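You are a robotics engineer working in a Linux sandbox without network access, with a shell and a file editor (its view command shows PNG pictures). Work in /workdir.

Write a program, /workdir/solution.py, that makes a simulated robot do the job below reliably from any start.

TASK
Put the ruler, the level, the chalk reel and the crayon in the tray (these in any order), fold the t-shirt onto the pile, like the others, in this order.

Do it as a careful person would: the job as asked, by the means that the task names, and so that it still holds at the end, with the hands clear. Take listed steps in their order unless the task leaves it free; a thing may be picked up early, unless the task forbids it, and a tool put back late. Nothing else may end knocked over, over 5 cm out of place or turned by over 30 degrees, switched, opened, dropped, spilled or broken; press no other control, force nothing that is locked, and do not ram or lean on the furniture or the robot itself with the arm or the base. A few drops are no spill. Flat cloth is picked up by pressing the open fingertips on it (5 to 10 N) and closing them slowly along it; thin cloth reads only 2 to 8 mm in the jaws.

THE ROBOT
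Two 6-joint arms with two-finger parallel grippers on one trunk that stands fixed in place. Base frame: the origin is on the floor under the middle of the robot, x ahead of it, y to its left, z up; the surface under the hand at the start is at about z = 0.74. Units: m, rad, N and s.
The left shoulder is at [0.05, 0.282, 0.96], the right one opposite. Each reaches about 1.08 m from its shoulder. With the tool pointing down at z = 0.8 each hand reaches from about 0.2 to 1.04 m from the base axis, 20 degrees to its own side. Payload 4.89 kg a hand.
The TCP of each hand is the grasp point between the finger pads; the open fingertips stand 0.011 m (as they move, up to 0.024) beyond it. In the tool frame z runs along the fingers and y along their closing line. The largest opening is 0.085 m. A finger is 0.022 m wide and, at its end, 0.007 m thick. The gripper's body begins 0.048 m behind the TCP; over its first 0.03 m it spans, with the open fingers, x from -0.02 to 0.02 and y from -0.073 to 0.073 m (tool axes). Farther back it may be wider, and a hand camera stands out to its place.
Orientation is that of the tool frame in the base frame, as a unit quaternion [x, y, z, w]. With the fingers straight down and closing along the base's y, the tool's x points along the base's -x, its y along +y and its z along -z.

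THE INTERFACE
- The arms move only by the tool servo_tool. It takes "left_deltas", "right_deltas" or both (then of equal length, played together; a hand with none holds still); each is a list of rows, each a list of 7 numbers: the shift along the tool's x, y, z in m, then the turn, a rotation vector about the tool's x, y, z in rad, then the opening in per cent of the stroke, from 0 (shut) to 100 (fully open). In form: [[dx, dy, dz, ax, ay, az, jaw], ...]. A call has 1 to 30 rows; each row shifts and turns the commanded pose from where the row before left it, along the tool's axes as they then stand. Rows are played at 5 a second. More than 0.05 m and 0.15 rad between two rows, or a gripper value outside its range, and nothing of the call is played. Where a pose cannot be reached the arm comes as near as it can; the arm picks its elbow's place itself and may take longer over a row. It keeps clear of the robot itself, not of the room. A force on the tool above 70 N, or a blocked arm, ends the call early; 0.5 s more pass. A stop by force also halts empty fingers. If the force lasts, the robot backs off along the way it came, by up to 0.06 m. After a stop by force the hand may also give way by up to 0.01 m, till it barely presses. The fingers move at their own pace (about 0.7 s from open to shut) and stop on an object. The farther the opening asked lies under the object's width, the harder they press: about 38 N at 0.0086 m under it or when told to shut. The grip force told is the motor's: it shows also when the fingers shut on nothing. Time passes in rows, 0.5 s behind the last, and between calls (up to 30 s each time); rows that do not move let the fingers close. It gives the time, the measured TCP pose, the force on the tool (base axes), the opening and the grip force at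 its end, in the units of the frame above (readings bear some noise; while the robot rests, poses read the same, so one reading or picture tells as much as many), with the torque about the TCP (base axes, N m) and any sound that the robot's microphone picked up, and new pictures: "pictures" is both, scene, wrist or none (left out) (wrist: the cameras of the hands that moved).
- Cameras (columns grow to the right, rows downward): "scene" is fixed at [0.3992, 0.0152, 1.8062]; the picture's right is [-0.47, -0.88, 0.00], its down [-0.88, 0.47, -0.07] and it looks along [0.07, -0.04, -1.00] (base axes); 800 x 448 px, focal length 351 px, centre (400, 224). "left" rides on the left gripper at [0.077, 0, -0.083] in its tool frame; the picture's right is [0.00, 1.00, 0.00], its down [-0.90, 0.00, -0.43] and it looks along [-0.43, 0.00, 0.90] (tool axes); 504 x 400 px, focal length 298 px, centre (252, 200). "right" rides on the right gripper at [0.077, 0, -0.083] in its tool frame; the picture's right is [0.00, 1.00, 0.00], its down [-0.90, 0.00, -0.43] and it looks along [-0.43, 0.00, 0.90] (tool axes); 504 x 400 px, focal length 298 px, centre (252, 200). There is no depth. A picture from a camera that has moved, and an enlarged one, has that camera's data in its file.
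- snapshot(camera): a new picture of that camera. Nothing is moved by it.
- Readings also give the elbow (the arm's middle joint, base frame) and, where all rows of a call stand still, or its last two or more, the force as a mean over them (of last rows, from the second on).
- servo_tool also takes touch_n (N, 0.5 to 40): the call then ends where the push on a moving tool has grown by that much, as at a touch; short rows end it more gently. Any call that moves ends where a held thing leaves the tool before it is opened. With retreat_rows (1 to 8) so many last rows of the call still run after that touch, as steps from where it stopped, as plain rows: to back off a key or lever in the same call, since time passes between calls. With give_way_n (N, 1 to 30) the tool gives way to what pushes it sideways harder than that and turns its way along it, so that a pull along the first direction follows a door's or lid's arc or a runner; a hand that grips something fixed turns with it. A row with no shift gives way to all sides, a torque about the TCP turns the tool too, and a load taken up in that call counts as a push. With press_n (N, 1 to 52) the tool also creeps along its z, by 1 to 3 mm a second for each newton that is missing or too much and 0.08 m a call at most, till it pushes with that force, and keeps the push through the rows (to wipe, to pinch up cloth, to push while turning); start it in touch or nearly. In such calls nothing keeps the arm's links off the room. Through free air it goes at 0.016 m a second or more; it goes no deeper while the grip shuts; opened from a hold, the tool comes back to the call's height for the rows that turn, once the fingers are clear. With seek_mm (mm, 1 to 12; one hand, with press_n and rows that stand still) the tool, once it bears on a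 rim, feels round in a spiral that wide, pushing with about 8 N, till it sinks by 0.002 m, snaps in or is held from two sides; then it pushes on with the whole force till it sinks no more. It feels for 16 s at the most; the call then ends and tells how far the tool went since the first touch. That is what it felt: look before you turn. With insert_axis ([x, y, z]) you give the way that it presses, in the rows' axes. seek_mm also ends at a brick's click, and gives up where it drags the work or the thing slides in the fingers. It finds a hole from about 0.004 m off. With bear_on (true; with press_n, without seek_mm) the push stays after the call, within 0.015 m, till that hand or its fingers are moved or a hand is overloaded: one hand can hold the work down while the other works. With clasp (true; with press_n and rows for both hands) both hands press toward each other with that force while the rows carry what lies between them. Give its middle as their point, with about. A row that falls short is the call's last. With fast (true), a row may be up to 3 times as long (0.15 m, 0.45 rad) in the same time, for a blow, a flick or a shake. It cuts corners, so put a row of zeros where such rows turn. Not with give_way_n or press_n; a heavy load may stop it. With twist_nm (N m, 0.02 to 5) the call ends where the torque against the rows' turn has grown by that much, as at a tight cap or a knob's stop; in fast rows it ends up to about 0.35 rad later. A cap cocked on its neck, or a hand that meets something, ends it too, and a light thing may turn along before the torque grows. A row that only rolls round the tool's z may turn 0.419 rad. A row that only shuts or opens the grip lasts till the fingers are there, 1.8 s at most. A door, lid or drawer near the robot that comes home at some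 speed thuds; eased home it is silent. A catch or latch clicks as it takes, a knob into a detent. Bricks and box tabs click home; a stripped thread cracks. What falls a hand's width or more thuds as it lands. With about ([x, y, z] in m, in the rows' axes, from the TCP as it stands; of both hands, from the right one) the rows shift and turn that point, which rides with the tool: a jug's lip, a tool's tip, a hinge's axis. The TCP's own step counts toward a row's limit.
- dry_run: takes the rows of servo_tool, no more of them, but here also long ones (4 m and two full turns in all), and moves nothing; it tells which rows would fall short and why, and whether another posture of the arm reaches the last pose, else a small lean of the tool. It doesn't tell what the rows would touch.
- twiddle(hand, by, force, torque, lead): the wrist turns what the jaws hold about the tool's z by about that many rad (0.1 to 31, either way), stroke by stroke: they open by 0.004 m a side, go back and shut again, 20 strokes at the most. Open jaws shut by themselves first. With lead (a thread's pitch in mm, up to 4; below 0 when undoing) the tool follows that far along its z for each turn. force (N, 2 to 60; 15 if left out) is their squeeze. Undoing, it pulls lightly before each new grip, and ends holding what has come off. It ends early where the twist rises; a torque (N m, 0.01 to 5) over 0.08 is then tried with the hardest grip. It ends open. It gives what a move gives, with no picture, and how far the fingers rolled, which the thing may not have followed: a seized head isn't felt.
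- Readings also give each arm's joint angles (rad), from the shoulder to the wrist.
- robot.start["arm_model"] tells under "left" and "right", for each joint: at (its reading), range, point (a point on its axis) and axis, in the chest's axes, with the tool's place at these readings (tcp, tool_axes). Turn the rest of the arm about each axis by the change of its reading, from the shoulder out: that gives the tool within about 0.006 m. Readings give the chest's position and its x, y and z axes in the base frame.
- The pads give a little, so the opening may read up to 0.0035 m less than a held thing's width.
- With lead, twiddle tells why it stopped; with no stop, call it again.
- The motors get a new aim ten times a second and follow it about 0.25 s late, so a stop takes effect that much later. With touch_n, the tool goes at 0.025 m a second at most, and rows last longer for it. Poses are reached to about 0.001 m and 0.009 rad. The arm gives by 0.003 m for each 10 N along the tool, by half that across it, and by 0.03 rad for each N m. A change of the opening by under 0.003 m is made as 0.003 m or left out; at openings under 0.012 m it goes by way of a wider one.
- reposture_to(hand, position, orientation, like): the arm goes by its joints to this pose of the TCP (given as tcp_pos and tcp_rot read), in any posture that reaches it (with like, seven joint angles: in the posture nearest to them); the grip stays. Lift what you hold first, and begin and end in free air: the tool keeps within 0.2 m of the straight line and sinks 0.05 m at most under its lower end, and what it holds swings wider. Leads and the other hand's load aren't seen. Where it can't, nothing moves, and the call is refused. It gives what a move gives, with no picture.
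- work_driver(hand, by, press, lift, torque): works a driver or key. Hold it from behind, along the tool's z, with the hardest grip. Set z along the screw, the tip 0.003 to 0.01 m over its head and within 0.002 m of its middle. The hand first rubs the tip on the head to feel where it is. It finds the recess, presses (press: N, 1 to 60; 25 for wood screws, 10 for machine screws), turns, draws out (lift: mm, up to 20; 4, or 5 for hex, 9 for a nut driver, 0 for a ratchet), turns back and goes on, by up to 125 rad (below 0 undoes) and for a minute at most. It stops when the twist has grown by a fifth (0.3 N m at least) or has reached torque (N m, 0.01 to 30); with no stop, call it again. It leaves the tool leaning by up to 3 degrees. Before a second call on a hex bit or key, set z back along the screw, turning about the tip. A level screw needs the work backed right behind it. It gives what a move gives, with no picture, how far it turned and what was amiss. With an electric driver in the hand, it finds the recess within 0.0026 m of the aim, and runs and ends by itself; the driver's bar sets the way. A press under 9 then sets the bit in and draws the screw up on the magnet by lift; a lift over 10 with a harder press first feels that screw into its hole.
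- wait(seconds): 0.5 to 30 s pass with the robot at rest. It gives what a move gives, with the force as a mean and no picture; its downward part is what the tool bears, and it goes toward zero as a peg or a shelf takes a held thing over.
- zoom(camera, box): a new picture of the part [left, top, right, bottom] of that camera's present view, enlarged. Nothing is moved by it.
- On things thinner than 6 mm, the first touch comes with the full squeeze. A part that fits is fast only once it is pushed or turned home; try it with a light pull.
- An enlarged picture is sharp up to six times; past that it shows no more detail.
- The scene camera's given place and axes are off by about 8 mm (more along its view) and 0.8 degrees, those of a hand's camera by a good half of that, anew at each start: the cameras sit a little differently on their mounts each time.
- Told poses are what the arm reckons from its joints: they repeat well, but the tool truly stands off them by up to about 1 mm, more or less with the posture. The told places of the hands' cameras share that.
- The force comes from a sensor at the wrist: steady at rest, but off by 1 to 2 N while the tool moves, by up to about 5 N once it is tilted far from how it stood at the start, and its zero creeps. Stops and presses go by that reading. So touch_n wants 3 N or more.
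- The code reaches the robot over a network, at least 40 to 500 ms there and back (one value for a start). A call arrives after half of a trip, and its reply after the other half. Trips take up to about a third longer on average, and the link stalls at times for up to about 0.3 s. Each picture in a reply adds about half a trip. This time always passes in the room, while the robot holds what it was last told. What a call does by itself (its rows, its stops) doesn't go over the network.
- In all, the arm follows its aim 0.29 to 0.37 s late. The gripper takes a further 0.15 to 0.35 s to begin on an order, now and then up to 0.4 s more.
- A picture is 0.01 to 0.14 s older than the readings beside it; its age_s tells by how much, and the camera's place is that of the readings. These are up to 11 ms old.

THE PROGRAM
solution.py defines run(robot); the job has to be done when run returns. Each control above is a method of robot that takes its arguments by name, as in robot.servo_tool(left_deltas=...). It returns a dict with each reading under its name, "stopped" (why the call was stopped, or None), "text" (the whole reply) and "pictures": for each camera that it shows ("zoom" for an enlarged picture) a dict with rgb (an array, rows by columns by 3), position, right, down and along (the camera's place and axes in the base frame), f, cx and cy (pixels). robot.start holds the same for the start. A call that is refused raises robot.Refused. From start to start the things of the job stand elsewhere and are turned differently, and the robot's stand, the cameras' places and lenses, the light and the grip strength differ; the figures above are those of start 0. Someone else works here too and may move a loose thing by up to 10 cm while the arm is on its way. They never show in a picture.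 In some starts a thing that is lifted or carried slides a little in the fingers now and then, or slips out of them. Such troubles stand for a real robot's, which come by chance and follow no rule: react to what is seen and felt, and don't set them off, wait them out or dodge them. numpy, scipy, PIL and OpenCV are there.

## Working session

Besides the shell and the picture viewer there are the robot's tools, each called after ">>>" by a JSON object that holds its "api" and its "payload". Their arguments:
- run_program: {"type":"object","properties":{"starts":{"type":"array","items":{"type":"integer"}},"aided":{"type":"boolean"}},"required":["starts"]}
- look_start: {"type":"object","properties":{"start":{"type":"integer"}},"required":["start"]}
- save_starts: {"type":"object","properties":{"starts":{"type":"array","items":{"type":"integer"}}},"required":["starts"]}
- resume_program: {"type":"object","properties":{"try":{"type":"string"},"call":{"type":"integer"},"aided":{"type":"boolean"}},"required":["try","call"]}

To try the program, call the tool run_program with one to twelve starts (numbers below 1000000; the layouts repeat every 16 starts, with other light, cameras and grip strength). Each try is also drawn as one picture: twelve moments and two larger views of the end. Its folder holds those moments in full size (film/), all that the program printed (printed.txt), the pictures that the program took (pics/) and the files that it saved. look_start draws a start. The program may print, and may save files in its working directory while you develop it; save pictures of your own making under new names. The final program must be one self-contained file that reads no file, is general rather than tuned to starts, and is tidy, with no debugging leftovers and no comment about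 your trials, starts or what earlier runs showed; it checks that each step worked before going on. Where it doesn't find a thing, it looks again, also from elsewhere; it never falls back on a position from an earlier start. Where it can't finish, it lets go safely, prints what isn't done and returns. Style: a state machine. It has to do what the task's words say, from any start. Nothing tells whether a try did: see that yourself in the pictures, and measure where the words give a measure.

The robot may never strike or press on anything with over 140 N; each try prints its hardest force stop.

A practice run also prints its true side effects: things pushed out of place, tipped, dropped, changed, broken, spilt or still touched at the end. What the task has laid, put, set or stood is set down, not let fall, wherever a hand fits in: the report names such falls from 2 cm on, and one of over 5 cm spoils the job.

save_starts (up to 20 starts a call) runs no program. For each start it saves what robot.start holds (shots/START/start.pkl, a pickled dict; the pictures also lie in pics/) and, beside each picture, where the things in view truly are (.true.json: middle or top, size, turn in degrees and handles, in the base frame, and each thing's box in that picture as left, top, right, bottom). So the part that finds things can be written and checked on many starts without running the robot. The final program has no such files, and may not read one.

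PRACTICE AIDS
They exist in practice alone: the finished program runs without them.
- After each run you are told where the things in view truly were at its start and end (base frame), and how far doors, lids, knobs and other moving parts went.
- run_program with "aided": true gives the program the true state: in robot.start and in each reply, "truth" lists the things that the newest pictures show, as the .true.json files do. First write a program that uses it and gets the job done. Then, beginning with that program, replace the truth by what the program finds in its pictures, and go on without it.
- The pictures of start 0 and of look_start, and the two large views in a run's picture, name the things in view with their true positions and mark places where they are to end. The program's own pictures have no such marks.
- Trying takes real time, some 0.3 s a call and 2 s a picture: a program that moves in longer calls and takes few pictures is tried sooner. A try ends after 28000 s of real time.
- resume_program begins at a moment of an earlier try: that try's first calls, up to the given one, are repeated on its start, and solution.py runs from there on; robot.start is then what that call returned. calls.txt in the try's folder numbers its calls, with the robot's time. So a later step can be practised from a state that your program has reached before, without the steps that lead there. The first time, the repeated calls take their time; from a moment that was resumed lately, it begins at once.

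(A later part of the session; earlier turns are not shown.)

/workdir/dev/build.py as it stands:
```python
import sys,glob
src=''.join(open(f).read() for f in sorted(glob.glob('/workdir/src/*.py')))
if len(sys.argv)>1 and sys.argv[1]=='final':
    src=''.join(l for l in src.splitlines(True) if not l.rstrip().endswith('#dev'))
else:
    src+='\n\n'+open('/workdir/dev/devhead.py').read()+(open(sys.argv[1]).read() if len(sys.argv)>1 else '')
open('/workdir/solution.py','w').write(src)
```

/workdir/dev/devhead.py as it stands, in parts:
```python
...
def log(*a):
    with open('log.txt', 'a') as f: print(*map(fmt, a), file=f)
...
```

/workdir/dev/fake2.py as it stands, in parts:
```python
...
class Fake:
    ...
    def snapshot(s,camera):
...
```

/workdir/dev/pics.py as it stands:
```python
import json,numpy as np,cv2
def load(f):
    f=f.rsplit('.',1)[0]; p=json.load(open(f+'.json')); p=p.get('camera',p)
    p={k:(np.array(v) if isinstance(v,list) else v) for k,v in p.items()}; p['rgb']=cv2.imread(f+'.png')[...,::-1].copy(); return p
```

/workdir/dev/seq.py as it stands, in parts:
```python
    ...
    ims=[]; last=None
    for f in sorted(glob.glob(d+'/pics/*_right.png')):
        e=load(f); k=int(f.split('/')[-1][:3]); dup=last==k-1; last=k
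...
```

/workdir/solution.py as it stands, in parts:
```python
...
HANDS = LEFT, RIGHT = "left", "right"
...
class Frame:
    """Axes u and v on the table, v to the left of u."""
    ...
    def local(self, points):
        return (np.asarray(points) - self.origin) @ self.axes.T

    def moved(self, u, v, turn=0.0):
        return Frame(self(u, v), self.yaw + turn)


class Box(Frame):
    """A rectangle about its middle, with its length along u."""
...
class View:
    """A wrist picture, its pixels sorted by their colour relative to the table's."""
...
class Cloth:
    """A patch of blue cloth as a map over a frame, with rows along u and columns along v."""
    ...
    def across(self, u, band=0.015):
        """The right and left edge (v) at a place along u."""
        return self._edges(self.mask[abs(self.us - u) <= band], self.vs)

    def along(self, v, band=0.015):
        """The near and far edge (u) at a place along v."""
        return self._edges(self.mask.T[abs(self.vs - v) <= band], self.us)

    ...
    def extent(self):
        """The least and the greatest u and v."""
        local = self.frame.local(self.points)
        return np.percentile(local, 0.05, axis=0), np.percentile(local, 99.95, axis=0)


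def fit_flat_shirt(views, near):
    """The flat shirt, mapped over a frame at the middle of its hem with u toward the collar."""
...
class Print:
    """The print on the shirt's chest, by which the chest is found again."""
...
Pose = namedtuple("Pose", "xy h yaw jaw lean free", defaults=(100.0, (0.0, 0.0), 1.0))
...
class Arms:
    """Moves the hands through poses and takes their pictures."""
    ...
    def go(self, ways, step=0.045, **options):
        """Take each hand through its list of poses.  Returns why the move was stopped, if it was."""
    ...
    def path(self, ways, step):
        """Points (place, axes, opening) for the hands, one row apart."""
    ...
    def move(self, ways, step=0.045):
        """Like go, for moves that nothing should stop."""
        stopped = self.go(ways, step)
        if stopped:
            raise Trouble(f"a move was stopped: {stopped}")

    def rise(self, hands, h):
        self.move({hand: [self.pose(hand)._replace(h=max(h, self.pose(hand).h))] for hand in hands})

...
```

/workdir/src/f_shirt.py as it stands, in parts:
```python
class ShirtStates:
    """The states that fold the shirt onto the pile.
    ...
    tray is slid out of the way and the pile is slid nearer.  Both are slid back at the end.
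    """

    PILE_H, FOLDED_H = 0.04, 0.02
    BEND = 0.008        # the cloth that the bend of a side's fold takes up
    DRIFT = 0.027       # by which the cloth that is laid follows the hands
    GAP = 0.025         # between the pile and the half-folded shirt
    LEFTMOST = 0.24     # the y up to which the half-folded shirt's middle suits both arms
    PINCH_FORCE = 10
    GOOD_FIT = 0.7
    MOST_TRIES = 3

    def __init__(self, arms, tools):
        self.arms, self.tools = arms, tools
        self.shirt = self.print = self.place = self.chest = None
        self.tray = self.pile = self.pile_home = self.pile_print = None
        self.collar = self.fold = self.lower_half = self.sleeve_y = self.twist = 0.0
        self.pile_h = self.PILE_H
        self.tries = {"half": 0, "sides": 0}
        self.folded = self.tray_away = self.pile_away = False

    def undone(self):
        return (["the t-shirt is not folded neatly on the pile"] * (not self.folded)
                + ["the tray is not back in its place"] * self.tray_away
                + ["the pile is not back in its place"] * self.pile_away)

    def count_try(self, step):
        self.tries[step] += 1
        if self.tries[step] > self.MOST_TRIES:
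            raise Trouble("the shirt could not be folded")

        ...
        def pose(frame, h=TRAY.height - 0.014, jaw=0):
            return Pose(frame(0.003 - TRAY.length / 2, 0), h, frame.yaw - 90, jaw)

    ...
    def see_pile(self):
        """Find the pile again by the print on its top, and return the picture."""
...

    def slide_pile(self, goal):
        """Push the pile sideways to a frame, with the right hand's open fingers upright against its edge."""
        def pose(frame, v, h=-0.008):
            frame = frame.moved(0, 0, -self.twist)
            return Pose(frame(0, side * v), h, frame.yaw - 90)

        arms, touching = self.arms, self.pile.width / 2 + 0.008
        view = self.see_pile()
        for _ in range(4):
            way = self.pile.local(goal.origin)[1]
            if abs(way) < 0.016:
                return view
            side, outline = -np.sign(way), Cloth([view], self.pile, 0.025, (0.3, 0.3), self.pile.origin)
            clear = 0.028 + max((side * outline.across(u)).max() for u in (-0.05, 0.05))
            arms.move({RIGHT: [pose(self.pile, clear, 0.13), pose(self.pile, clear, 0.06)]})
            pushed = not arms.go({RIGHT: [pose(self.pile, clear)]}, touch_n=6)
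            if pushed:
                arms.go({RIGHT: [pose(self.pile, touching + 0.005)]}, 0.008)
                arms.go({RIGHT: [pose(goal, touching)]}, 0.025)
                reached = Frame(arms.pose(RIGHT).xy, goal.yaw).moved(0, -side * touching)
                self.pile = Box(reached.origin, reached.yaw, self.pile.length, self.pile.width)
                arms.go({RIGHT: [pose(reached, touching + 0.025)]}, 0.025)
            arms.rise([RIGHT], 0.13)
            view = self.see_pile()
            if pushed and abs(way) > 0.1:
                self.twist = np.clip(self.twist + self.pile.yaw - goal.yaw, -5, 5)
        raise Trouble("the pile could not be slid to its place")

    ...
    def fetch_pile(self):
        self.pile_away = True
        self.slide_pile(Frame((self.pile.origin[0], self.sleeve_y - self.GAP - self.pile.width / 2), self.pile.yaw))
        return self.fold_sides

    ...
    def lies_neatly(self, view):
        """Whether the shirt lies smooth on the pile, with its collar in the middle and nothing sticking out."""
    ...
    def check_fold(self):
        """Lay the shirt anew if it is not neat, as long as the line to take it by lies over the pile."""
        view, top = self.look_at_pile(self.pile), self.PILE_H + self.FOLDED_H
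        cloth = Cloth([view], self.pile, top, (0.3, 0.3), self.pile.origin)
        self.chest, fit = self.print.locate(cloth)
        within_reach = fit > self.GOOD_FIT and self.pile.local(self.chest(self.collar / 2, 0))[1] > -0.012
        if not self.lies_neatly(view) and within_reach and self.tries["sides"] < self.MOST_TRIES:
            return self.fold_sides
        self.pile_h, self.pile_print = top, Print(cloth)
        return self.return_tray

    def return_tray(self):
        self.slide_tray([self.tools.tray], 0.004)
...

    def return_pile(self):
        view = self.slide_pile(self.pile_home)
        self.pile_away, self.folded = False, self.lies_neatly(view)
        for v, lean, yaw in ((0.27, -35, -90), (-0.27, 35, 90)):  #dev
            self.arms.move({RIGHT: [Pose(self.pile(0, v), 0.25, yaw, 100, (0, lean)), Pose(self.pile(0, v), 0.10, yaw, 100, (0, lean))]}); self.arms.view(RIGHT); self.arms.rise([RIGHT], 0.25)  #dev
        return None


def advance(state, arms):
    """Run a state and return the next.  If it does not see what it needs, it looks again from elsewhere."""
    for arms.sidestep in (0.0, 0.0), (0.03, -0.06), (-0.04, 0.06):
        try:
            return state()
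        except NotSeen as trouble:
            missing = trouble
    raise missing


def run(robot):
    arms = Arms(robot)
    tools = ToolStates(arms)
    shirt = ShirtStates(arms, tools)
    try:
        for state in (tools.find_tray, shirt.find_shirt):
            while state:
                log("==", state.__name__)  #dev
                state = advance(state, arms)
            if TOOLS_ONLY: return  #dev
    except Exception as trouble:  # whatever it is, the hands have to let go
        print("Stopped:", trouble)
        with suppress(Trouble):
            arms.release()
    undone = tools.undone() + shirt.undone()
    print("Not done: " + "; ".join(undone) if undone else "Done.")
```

View /workdir/v/a.png

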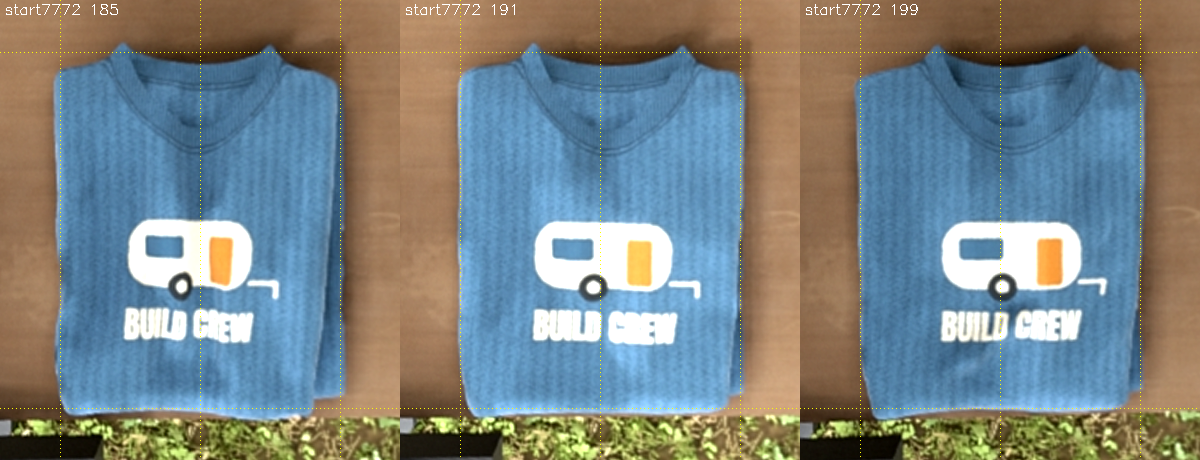

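```bash
cd /workdir && cp -r src old/src_027 && python3 - <<'E'
p='src/f_shirt.py'; s=open(p).read()
def rep(a,b):
    global s
    assert s.count(a)==1,(a,s.count(a)); s=s.replace(a,b)
rep('''    PINCH_FORCE = 10
''','''    MARKS = (-0.125, 0.0, 0.11)  # the places along the pile at which its edge is watched
    PINCH_FORCE = 10
''')
rep('''self.pile_home = self.pile_print = None
''','''self.pile_home = self.pile_print = self.edge = self.bared = None
''')
rep('{"half": 0, "sides": 0}','{"half": 0, "sides": 0, "stroke": 0}')
rep('''    def slide_pile(self, goal):
''','''    def right_edge(self, view):
        cloth = Cloth([view], self.pile, self.pile_h, (0.3, 0.3), self.pile.origin)
        return np.array([cloth.across(u)[0] for u in self.MARKS])

    def slide_pile(self, goal, tolerance):
''')
rep('''        view = self.see_pile()
        for _ in range(4):
            way = self.pile.local(goal.origin)[1]
            if abs(way) < 0.016:
                return view
''','''        view = self.see_pile()
        for _ in range(4):
            way = self.pile.local(goal.origin)[1]
            if abs(way) < tolerance:
                return
''')
rep('''        self.slide_pile(Frame((self.pile.origin[0], self.sleeve_y - self.GAP - self.pile.width / 2), self.pile.yaw))
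''','''        beside = self.pile.origin[0], self.sleeve_y - self.GAP - self.pile.width / 2
        self.slide_pile(Frame(beside, self.pile.yaw), 0.016)
''')
rep('''Print(cloth)
        return self.return_tray
''','''Print(cloth)
        self.edge = self.right_edge(view)
        return self.return_tray
''')
i=s.index('    def return_pile(self):'); j=s.index('def advance(')
s=s[:i]+'''    def return_pile(self):
        self.slide_pile(self.pile_home, 0.025)
        self.pile_away = False
        return self.check_pile

    def check_pile(self):
        """See that the shirt has come along.  If it has slid on the pile, the pile's edge shows beside it."""
        view = self.see_pile()
        self.bared = self.edge - self.right_edge(view)
        log("bared", self.bared)  #dev
        if self.bared.max() > 0.011 and self.tries["stroke"] < self.MOST_TRIES:
            return self.stroke_back
        self.folded = self.bared.max() < 0.016 and self.lies_neatly(view)
        return None

    def stroke_back(self):
        """Stroke the shirt back over the pile's edge with the open fingertips."""
        self.count_try("stroke")
        arms, start = self.arms, self.pile.moved(self.MARKS[self.bared.argmax()], 0.045 - self.pile.width / 2)
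        above = Pose(start.origin, self.pile_h + 0.01, start.yaw - 90)
        arms.move({RIGHT: [above._replace(h=0.14), above]})
        arms.go({RIGHT: [above._replace(h=self.PILE_H - 0.015)]}, 0.004, touch_n=3)
        arms.go({RIGHT: [arms.pose(RIGHT)._replace(xy=start(0, -min(2 * self.bared.max(), 0.04)))]}, 0.008)
        arms.rise([RIGHT], 0.14)
        return self.check_pile


'''+s[j:]
open(p,'w').write(s)
E
python3 dev/build.py final && cp solution.py /tmp/S2.py && diff old/solution_final_022.py solution.py; cat dev/ff.sh
cat > /tmp/mk.py <<'E'
import sys,glob,pickle,base64; sys.path.insert(0,'/workdir/dev'); sys.path.insert(0,'/tmp')
import numpy as np, S2 as S
from pics import load
d='/workdir/runs/027_start7772'; fs=sorted(glob.glob(d+'/pics/*_right.png')); P=[load(f) for f in fs]
err=np.array([-0.00261,0.00027]); V=lambda p,yaw:S.View(p,offset=-np.r_[S.Frame((0,0),yaw)(*err),0])
sh=S.fit_flat_shirt([V(p,0) for p in P[-9:-5]],(0.65,-0.3)); pr=S.Print(sh); collar=sh.extent()[1][0]
pile=S.Box((0.3831,-0.2153),0.74,0.357,0.279); c=S.Cloth([V(P[-3],-90)],pile,0.06,(0.3,0.3),pile.origin); pp=S.Print(c)
st=dict(pr=pr.__dict__,pp=pp.__dict__,collar=float(collar),edge=[float(c.across(u)[0]) for u in S.ShirtStates.MARKS])
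st['pr']={k:v.tolist() for k,v in st['pr'].items()}; st['pp']={k:v.tolist() for k,v in st['pp'].items()}
open('/workdir/dev/v_7772.py','w').write('ST='+repr(st)+'''
def run(robot):
    arms = Arms(robot); arms.aim = {h: Pose((0, 0), 0, -90) for h in HANDS}; arms.camera_error[RIGHT] = np.array([-0.00261, 0.00027])
    s = ShirtStates(arms, None)
    def P(d):
        p = Print.__new__(Print); p.pattern, p.corner = np.float32(d["pattern"]), np.array(d["corner"]); return p
    s.print, s.pile_print, s.collar, s.edge, s.pile_h = P(ST["pr"]), P(ST["pp"]), ST["collar"], np.array(ST["edge"]), 0.06
    s.pile, s.pile_home = Box((0.3864, -0.6623), 0.74, 0.357, 0.279), Box((0.3882, -0.66353), 0.74, 0.357, 0.279)
    state = s.return_pile
    while state:
        state = advance(state, arms); print(state and state.__name__, s.bared)
    print(s.undone())
    print([t for t in robot.snapshot(camera="right")["truth"] if "shirt" in t["name"]])
''')
print(collar,st['edge'])
E
python3 /tmp/mk.py && python3 dev/build.py dev/v_7772.py
```

```text
645a646
>     MARKS = (-0.125, 0.0, 0.11)  # the places along the pile at which its edge is watched
653c654
<         self.tray = self.pile = self.pile_home = self.pile_print = None
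---
>         self.tray = self.pile = self.pile_home = self.pile_print = self.edge = self.bared = None
656c657
<         self.tries = {"half": 0, "sides": 0}
---
>         self.tries = {"half": 0, "sides": 0, "stroke": 0}
742c743,747
<     def slide_pile(self, goal):
---
>     def right_edge(self, view):
>         cloth = Cloth([view], self.pile, self.pile_h, (0.3, 0.3), self.pile.origin)
>         return np.array([cloth.across(u)[0] for u in self.MARKS])
> 
>     def slide_pile(self, goal, tolerance):
752,753c757,758
<             if abs(way) < 0.016:
<                 return view
---
>             if abs(way) < tolerance:
>                 return
850c855,856
<         self.slide_pile(Frame((self.pile.origin[0], self.sleeve_y - self.GAP - self.pile.width / 2), self.pile.yaw))
---
>         beside = self.pile.origin[0], self.sleeve_y - self.GAP - self.pile.width / 2
>         self.slide_pile(Frame(beside, self.pile.yaw), 0.016)
900a907
>         self.edge = self.right_edge(view)
909,910c916,926
<         view = self.slide_pile(self.pile_home)
<         self.pile_away, self.folded = False, self.lies_neatly(view)
---
>         self.slide_pile(self.pile_home, 0.025)
>         self.pile_away = False
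>         return self.check_pile
> 
>     def check_pile(self):
>         """See that the shirt has come along.  If it has slid on the pile, the pile's edge shows beside it."""
>         view = self.see_pile()
>         self.bared = self.edge - self.right_edge(view)
>         if self.bared.max() > 0.011 and self.tries["stroke"] < self.MOST_TRIES:
>             return self.stroke_back
>         self.folded = self.bared.max() < 0.016 and self.lies_neatly(view)
911a928,938
> 
>     def stroke_back(self):
>         """Stroke the shirt back over the pile's edge with the open fingertips."""
>         self.count_try("stroke")
>         arms, start = self.arms, self.pile.moved(self.MARKS[self.bared.argmax()], 0.045 - self.pile.width / 2)
>         above = Pose(start.origin, self.pile_h + 0.01, start.yaw - 90)
>         arms.move({RIGHT: [above._replace(h=0.14), above]})
>         arms.go({RIGHT: [above._replace(h=self.PILE_H - 0.015)]}, 0.004, touch_n=3)
>         arms.go({RIGHT: [arms.pose(RIGHT)._replace(xy=start(0, -min(2 * self.bared.max(), 0.04)))]}, 0.008)
>         arms.rise([RIGHT], 0.14)
>         return self.check_pile
#!/bin/bash
# ff.sh variant-or-"" starts...
cd /workdir; python3 dev/build.py $1; shift; A=(); B=(); i=0; for s in "$@"; do if ((i++%2)); then B+=($s); else A+=($s); fi; done
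python3 dev/fake2.py ${A[@]} > /tmp/f1.txt 2>/tmp/e1.txt & python3 dev/fake2.py ${B[@]} > /tmp/f2.txt 2>/tmp/e2.txt; wait; cat /tmp/f1.txt /tmp/f2.txt | cut -c1-200; tail -q -n 4 /tmp/e1.txt /tmp/e2.txt | cut -c1-200
0.34600000000000064 [-0.13699999999999984, -0.13699999999999984, -0.13699999999999984]
```

>>> {"api": "resume_program", "payload": {"try": "027_start7772", "call": 149, "aided": true}}

```text
start 7772: the program ran to its end; ended at 354 s after 11 calls; force stops 0; side effects: none; picture: runs/037_start7772/film.png
truly, at the start (base frame, m): ruler middle [0.265, 0.253, 0.748], turned 83.0 degrees; tray top [0.535, 0.246, 0.744], turned 76.0 degrees; level middle [0.36, 0.356, 0.749], turned 93.0 degrees; chalk reel middle [0.346, 0.25, 0.755], turned -171.0 degrees; crayon middle [0.306, 0.151, 0.748], turned -13.0 degrees; blue t-shirt middle [0.585, -0.219, 0.742], its own corners (two of the hem, then the upper outer ends) [[0.205, 0.01, 0.742], [0.231, -0.487, 0.742], [0.786, -0.571, 0.741], [0.748, 0.152, 0.742]], the middle of its top edge [0.898, -0.203, 0.742], 100% lying open; tray middle [0.535, 0.246, 0.76], turned -104.0 degrees
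truly, at the end (base frame, m): ruler middle [0.568, 0.239, 0.752], turned 74.0 degrees; tray top [0.538, 0.246, 0.744], turned 76.0 degrees; level middle [0.525, 0.229, 0.753], turned 78.0 degrees; chalk reel middle [0.492, 0.28, 0.759], turned 76.0 degrees; crayon middle [0.607, 0.231, 0.752], turned -104.0 degrees; blue t-shirt middle [0.37, -0.657, 0.791], its own corners (two of the hem, then the upper outer ends) [[0.518, -0.618, 0.781], [0.501, -0.695, 0.781], [0.434, -0.629, 0.8], [0.419, -0.706, 0.78]], the middle of its top edge [0.551, -0.666, 0.781], 29% lying open; tray middle [0.538, 0.246, 0.76], turned -104.0 degrees
check_pile None
stroke_back [0.018 0.008 0.004]
check_pile [0.018 0.008 0.004]
None [ 0.004 -0.004 -0.006]
[]
[{'name': 'blue t-shirt', 'centre': [0.37, -0.657, 0.791], 'corners': [[0.207, -0.533, 0.8], [0.205, -0.775, 0.788], [0.532, -0.801, 0.788], [0.542, -0.524, 0.793]], 'top_z': 0.819, 'own_corners': [[0.518, -0.618, 0.781], [0.501, -0.695, 0.781], [0.434, -0.629, 0.8], [0.419, -0.706, 0.78]], 'lies_open': 0.29, 'neck': [0.551, -0.666, 0.781]}]
```

```bash
cd /workdir && ls src dev old runs | tail -100 && cat src/f_shirt.py
```

```text
011_start4
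012_start0
012_start1
012_start11
012_start12
012_start13
012_start14
012_start15
012_start2
012_start4
012_start7
012_start8
012_start9
013_start16
013_start18
013_start19
013_start21
013_start22
013_start23
013_start24
013_start26
013_start27
013_start29
013_start30
013_start31
017_start107
017_start111
017_start114
017_start116
017_start119
017_start120
017_start124
017_start133
017_start134
017_start141
017_start145
017_start153
018_start19
018_start21
018_start22
018_start26
019_start18
019_start22
019_start26
019_start30
020_start18
020_start19
020_start24
020_start26
020_start27
020_start29
021_start18
021_start26
021_start29
022_start2000
022_start2001
022_start2002
022_start2003
022_start2004
022_start2005
022_start2006
022_start2007
022_start2008
022_start2009
022_start2010
022_start2011
023_start2000
024_start2000
025_start2003
026_start2009
027_start12350
027_start20015
027_start3004
027_start3005
027_start3006
027_start3007
027_start31417
027_start4515
027_start50003
027_start7772
027_start77770
027_start9101
028_start7772
029_start7772
030_start7772
031_start7772
032_start7772
033_start7772
034_start7772
035_start7772
036_start7772
037_start7772

src:
a_base.py
b_see.py
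c_fit.py
d_arms.py
e_tools.py
f_shirt.py
class ShirtStates:
    """The states that fold the shirt onto the pile.

    The shirt is folded in half on the table.  Then both its sides are folded under in one hold, as
    it is laid on the pile.  That takes two hands, and the left arm cannot reach the pile, so the
    tray is slid out of the way and the pile is slid nearer.  Both are slid back at the end.
    """

    PILE_H, FOLDED_H = 0.04, 0.02
    BEND = 0.008        # the cloth that the bend of a side's fold takes up
    DRIFT = 0.027       # by which the cloth that is laid follows the hands
    GAP = 0.025         # between the pile and the half-folded shirt
    LEFTMOST = 0.24     # the y up to which the half-folded shirt's middle suits both arms
    MARKS = (-0.125, 0.0, 0.11)  # the places along the pile at which its edge is watched
    PINCH_FORCE = 10
    GOOD_FIT = 0.7
    MOST_TRIES = 3

    def __init__(self, arms, tools):
        self.arms, self.tools = arms, tools
        self.shirt = self.print = self.place = self.chest = None
        self.tray = self.pile = self.pile_home = self.pile_print = self.edge = self.bared = None
        self.collar = self.fold = self.lower_half = self.sleeve_y = self.twist = 0.0
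        self.pile_h = self.PILE_H
        self.tries = {"half": 0, "sides": 0, "stroke": 0}
        self.folded = self.tray_away = self.pile_away = False

    def undone(self):
        return (["the t-shirt is not folded neatly on the pile"] * (not self.folded)
                + ["the tray is not back in its place"] * self.tray_away
                + ["the pile is not back in its place"] * self.pile_away)

    def count_try(self, step):
        self.tries[step] += 1
        if self.tries[step] > self.MOST_TRIES:
            raise Trouble("the shirt could not be folded")

    # ---- handling cloth

    def pinch(self, poses, jaw, least_left, least_right):
        """Pinch up the cloth at a pose for each hand.  Tells whether each holds at least so much."""
        arms = self.arms
        arms.move({hand: [pose._replace(h=pose.h + up, jaw=jaw) for up in (0.08, 0)] for hand, pose in poses.items()})
        arms.grip(poses, *[jaw] * 5, press_n=self.PINCH_FORCE)
        arms.grip(poses, *np.linspace(jaw, 16, 4)[1:], 0, 0, press_n=self.PINCH_FORCE)
        if least_left < arms.opening(LEFT) < 0.02 and least_right < arms.opening(RIGHT) < 0.02:
            return True
        self.let_go()
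        return False

    def let_go(self):
        self.arms.grip(HANDS, 28)
        poses = {hand: self.arms.pose(hand) for hand in HANDS}
        self.arms.move({hand: [pose._replace(h=pose.h + 0.08)] for hand, pose in poses.items()}, 0.03)

    def carry(self, step, *legs, least=0.0006):
        """Take the cloth through pairs of poses, leg by leg.  Should a hand lose it, it is set down."""
        for leg in legs:
            stopped = self.arms.go({hand: [line[hand] for line in leg] for hand in HANDS}, step)
            if stopped or min(map(self.arms.opening, HANDS)) < least:
                self.arms.release()
                return False
        return True

    def look_at_pile(self, frame):
        return self.arms.look(RIGHT, frame(0, 0.02), 0.58, -90)

    # ---- moving the tray and the pile

    def see_tray(self):
        for height in (0.42, 0.52, 0.6):
            view = self.arms.look(LEFT, self.tray.origin, height, -90)
            whole = view.find(TRAY)
            box = whole or view.find(TRAY, whole=False)
            if box:
                self.tray = Frame(box.origin, nearest_turn(box.yaw, self.tray.yaw))
            if whole:
                log("tray", self.tray)  #dev
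                return
        raise NotSeen("the tray is not to be seen")

    def slide_tray(self, way, step):
        """Take the tray by its near wall and slide it through these frames."""
        def pose(frame, h=TRAY.height - 0.014, jaw=0):
            return Pose(frame(0.003 - TRAY.length / 2, 0), h, frame.yaw - 90, jaw)

        arms = self.arms
        for _ in range(4):
            self.see_tray()
            if np.linalg.norm(self.tray.origin - way[-1].origin) < 0.015 and abs(self.tray.yaw - way[-1].yaw) < 6:
                return
            arms.move({LEFT: [pose(self.tray, 0.12, 24), pose(self.tray, 0.06, 24)]})
            if not arms.go({LEFT: [pose(self.tray, jaw=24)]}, touch_n=5):
                arms.grip([LEFT], 0)
                arms.go({LEFT: [pose(frame) for frame in way]}, step)
                self.tray = Frame(arms.pose(LEFT).xy, arms.pose(LEFT).yaw + 90).moved(TRAY.length / 2, 0)
                arms.grip([LEFT], 24)
            arms.rise([LEFT], 0.12)
        raise Trouble("the tray could not be slid to its place")

    def see_pile(self):
        """Find the pile again by the print on its top, and return the picture."""
        for shift in (0, 0.12, -0.12):
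            guess = self.pile.moved(0, shift)
            view = self.look_at_pile(guess)
            frame, fit = self.pile_print.locate(Cloth([view], guess, self.pile_h, (0.3, 0.3), guess.origin))
            log("pile now", frame, round(fit, 2), self.pile)  #dev
            if fit > self.GOOD_FIT:
                self.pile = Box(frame.origin, frame.yaw, self.pile.length, self.pile.width)
                return view
        raise NotSeen("the pile is not to be seen")

    def right_edge(self, view):
        cloth = Cloth([view], self.pile, self.pile_h, (0.3, 0.3), self.pile.origin)
        return np.array([cloth.across(u)[0] for u in self.MARKS])

    def slide_pile(self, goal, tolerance):
        """Push the pile sideways to a frame, with the right hand's open fingers upright against its edge."""
        def pose(frame, v, h=-0.008):
            frame = frame.moved(0, 0, -self.twist)
            return Pose(frame(0, side * v), h, frame.yaw - 90)

        arms, touching = self.arms, self.pile.width / 2 + 0.008
        view = self.see_pile()
        for _ in range(4):
            way = self.pile.local(goal.origin)[1]
            if abs(way) < tolerance:
                return
            side, outline = -np.sign(way), Cloth([view], self.pile, 0.025, (0.3, 0.3), self.pile.origin)
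            clear = 0.028 + max((side * outline.across(u)).max() for u in (-0.05, 0.05))
            arms.move({RIGHT: [pose(self.pile, clear, 0.13), pose(self.pile, clear, 0.06)]})
            pushed = not arms.go({RIGHT: [pose(self.pile, clear)]}, touch_n=6)
            if pushed:
                arms.go({RIGHT: [pose(self.pile, touching + 0.005)]}, 0.008)
                arms.go({RIGHT: [pose(goal, touching)]}, 0.025)
                reached = Frame(arms.pose(RIGHT).xy, goal.yaw).moved(0, -side * touching)
                self.pile = Box(reached.origin, reached.yaw, self.pile.length, self.pile.width)
                arms.go({RIGHT: [pose(reached, touching + 0.025)]}, 0.025)
            arms.rise([RIGHT], 0.13)
            view = self.see_pile()
            if pushed and abs(way) > 0.1:
                self.twist = np.clip(self.twist + self.pile.yaw - goal.yaw, -5, 5)
        raise Trouble("the pile could not be slid to its place")

    # ---- states

    def find_shirt(self):
        views = [self.arms.look(RIGHT, (0.42, -0.3), 0.6), self.arms.look(RIGHT, (0.70, -0.3), 0.52)]
        shirt = fit_flat_shirt(views, (0.65, -0.3))
        for places in ((-0.2, 0.1), (-0.05,)):
            if not shirt.whole:
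                views += [self.arms.look(RIGHT, shirt.frame(u, 0), 0.55) for u in places]
                shirt = fit_flat_shirt(views, shirt.frame.origin)
        log("shirt", shirt.frame, shirt.whole, np.round(shirt.extent(), 3))  #dev
        if self.shirt and len(shirt.points) < 0.85 * len(self.shirt.points):
            raise NotSeen("the shirt no longer lies flat")
        self.shirt, self.print, self.collar = shirt, Print(shirt), shirt.extent()[1][0]
        return self.fold_in_half if self.place else self.find_pile

    def find_pile(self):
        def measure(view):
            box, cloth = fit_folded([view], Frame(guess, 0), 0.025)
            return box if cloth.whole and 0.2 < box.width < 0.36 else None

        guess = self.shirt.frame(-0.19, -0.43)
        for _ in range(3):
            guess = fit_folded([self.arms.look(RIGHT, guess, 0.62)], Frame(guess, 0), 0.025)[0].origin
            self.pile = self.pile_home = self.arms.calibrate(RIGHT, guess, 0.55, measure)
            if self.pile:
                log("pile", self.pile, self.arms.camera_error[RIGHT])  #dev
                self.pile_print = Print(Cloth([self.arms.view(RIGHT)], self.pile, self.pile_h, (0.3, 0.3), guess))
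                return self.make_room
        raise NotSeen("the pile is not to be seen")

    def make_room(self):
        """Choose the place for the half-folded shirt at the table's left end, and clear it of the tray."""
        shirt = self.shirt
        bare = Frame((0.68, shirt.frame(0.1, shirt.extent()[1][1] + 0.19)[1]), 0)
        view = self.arms.look(LEFT, bare(0, 0.12), 0.56, -90)
        far, left = bare(view.table_ends(bare.moved(0, 0.08)), view.table_ends(bare.moved(0.08, 0, 90)))
        fold = max(shirt.frame(shirt.extent()[0][0], 0)[0], 0.33)
        self.place = Frame((fold, min(left - 0.25, self.LEFTMOST)), self.pile.yaw)
        log("table", round(far, 3), round(left, 3), "place", self.place)  #dev
        self.tray, self.tray_away = self.tray or self.tools.tray, True
        aside = min(fold + 0.45, far - TRAY.length) + TRAY.length / 2
        self.slide_tray([Frame((x, bare.origin[1]), 0) for x in (self.tray.origin[0], aside)], 0.02)
        return self.find_shirt

    def fold_in_half(self):
        """Lift the shirt by a line across its middle and lay it down with its lower half beneath."""
        def line(frame, u, h, spread=0.005, free=1):
            return {hand: Pose(frame(u, side * (half + spread)), h, frame.yaw - 90 * side, 0, free=free)
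                    for hand, side in ((LEFT, 1), (RIGHT, -1))}

        self.count_try("half")
        shirt, place = self.shirt, self.place
        fold = self.collar - self.pile.length
        half = np.diff(shirt.across(fold - 0.04))[0] / 2 - 0.023
        self.lower_half, start = fold - shirt.along(0, 0.15)[0], shirt.frame.moved(fold, 0)
        for inward, jaw, least in (0, 46, 0.003), (0, 46, 0.003), (0.008, 56, 0.003), (0.004, 56, 0.002):
            if (self.pinch(line(start, 0, 0.004, -inward, 0), jaw, least, least)
                    and self.carry(0.04, [line(start, 0, 0.04, 0.005 - inward)], least=0.0015)):
                half -= inward
                break
        else:
            return self.find_shirt
        if not self.carry(0.04, [line(start.moved(0, 0.12), 0.02, 0.40)], [line(place, 0.41, 0.42)]):
            return self.find_shirt
        if self.carry(0.03, [line(place, 0.40, 0.37), line(place, 0.32, 0.27)],
                      [line(place, 0.06, 0.03), line(place, 0, 0.01)]):
            self.let_go()
        return self.check_half

    def check_half(self):
        middle = self.place.moved(0.18, 0)
        view = self.arms.look(LEFT, middle(0, -0.04), 0.62)
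        self.chest, fit = self.print.locate(Cloth([view], middle, 0.008, (0.3, 0.2)))
        half = Cloth([view], self.chest, 0.008, (0.46, 0.39), middle.origin)
        folds = [half.along(v)[0] for v in np.linspace(-0.14, 0.14, 7)]
        log("half", self.chest, round(fit, 2), [np.round(half.along(v), 3) for v in (-0.22, -0.14, 0, 0.14, 0.22)], np.round(half.extent(), 3))  #dev
        self.fold = np.median(folds)
        if fit < self.GOOD_FIT or np.ptp(folds) > 0.05 or abs(self.collar - self.fold - self.pile.length) > 0.05:
            raise NotSeen("the shirt does not lie smooth and square after its first fold")
        self.sleeve_y = half.points[:, 1].min()
        return self.fetch_pile

    def fetch_pile(self):
        self.pile_away = True
        beside = self.pile.origin[0], self.sleeve_y - self.GAP - self.pile.width / 2
        self.slide_pile(Frame(beside, self.pile.yaw), 0.016)
        return self.fold_sides

    def fold_sides(self):
        """Lift the shirt by the line of its right fold, lay its left side on the pile, and the rest back over that."""
        def line(frame, v, h, spread=0.001):
            return {LEFT: Pose(frame(far + spread, v), h, frame.yaw - 180, 0, free=1.4),
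                    RIGHT: Pose(frame(near - spread, v), h, frame.yaw, 0, free=1.4)}

        self.count_try("sides")
        pile, start, top, near = self.pile, self.chest.moved(self.fold, 0), self.PILE_H, 0.022
        on_pile = pile.holds(start(pile.length / 2, 0), 0.05)
        inset, under, aside = (0.012, top + self.FOLDED_H, 0.10) if on_pile else (0.0, 0.006, -0.10)
        look_again = self.check_fold if on_pile else self.check_half
        width, edge = pile.width + self.BEND - inset, 0.004 + inset - pile.width / 2
        for failed, least in enumerate((0.0045, 0.004, 0.004)):
            # A pinch that fails leaves a ridge, into which it has drawn some of the chest.
            far, ridge = self.lower_half - 0.038 - 0.012 * failed, edge - (0 if on_pile else 0.015 * failed)
            if (self.pinch(line(start, ridge, under, 0), 60, least, least - 0.001)
                    and self.carry(0.04, [line(start, ridge, under + 0.045)], least=0.003)):
                break
        else:
            return look_again
        hang = self.shirt.extent()[1][1] - edge
        goal, tip = pile.moved((self.fold - self.collar) / 2 + 0.006, self.DRIFT + inset / 2), 1.5 * width - hang
        if not self.carry(0.04, [line(start, edge + aside, under + hang - 0.045)],
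                          [line(goal, tip - 0.02, top + hang + 0.015)]):
            return look_again
        if self.carry(0.03, [line(goal, tip, top + hang - 0.025), line(goal, width / 2, top + width - 0.01)],
                      [line(goal, 0, top + 0.17), line(goal, -width / 2, top + 0.02)]):
            self.let_go()
        return self.check_fold

    def lies_neatly(self, view):
        """Whether the shirt lies smooth on the pile, with its collar in the middle and nothing sticking out."""
        pile = self.pile
        cloth = Cloth([view], pile, self.PILE_H + self.FOLDED_H / 2, (0.34, 0.34), pile.origin)
        chest, fit = self.print.locate(cloth)
        off = pile.local(chest(self.collar, 0)) - (pile.length / 2, 0)
        log("on pile", "collar off", off, "turn", round(chest.yaw - pile.yaw, 1), "fit", round(fit, 2), "extent", np.round(cloth.extent(), 3))  #dev
        return (fit > self.GOOD_FIT and abs(off).max() < 0.025 and abs(chest.yaw - pile.yaw) < 7
                and pile.holds(cloth.points, 0.03))

    def check_fold(self):
        """Lay the shirt anew if it is not neat, as long as the line to take it by lies over the pile."""
        view, top = self.look_at_pile(self.pile), self.PILE_H + self.FOLDED_H
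        cloth = Cloth([view], self.pile, top, (0.3, 0.3), self.pile.origin)
        self.chest, fit = self.print.locate(cloth)
        within_reach = fit > self.GOOD_FIT and self.pile.local(self.chest(self.collar / 2, 0))[1] > -0.012
        if not self.lies_neatly(view) and within_reach and self.tries["sides"] < self.MOST_TRIES:
            return self.fold_sides
        self.pile_h, self.pile_print = top, Print(cloth)
        self.edge = self.right_edge(view)
        return self.return_tray

    def return_tray(self):
        self.slide_tray([self.tools.tray], 0.004)
        self.tray_away = False
        return self.return_pile

    def return_pile(self):
        self.slide_pile(self.pile_home, 0.025)
        self.pile_away = False
        return self.check_pile

    def check_pile(self):
        """See that the shirt has come along.  If it has slid on the pile, the pile's edge shows beside it."""
        view = self.see_pile()
        self.bared = self.edge - self.right_edge(view)
        log("bared", self.bared)  #dev
        if self.bared.max() > 0.011 and self.tries["stroke"] < self.MOST_TRIES:
            return self.stroke_back
        self.folded = self.bared.max() < 0.016 and self.lies_neatly(view)
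        return None

    def stroke_back(self):
        """Stroke the shirt back over the pile's edge with the open fingertips."""
        self.count_try("stroke")
        arms, start = self.arms, self.pile.moved(self.MARKS[self.bared.argmax()], 0.045 - self.pile.width / 2)
        above = Pose(start.origin, self.pile_h + 0.01, start.yaw - 90)
        arms.move({RIGHT: [above._replace(h=0.14), above]})
        arms.go({RIGHT: [above._replace(h=self.PILE_H - 0.015)]}, 0.004, touch_n=3)
        arms.go({RIGHT: [arms.pose(RIGHT)._replace(xy=start(0, -min(2 * self.bared.max(), 0.04)))]}, 0.008)
        arms.rise([RIGHT], 0.14)
        return self.check_pile


def advance(state, arms):
    """Run a state and return the next.  If it does not see what it needs, it looks again from elsewhere."""
    for arms.sidestep in (0.0, 0.0), (0.03, -0.06), (-0.04, 0.06):
        try:
            return state()
        except NotSeen as trouble:
            missing = trouble
    raise missing


def run(robot):
    arms = Arms(robot)
    tools = ToolStates(arms)
    shirt = ShirtStates(arms, tools)
    try:
        for state in (tools.find_tray, shirt.find_shirt):
            while state:
                log("==", state.__name__)  #dev
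                state = advance(state, arms)
            if TOOLS_ONLY: return  #dev
    except Exception as trouble:  # whatever it is, the hands have to let go
        print("Stopped:", trouble)
        with suppress(Trouble):
            arms.release()
    undone = tools.undone() + shirt.undone()
    print("Not done: " + "; ".join(undone) if undone else "Done.")
```

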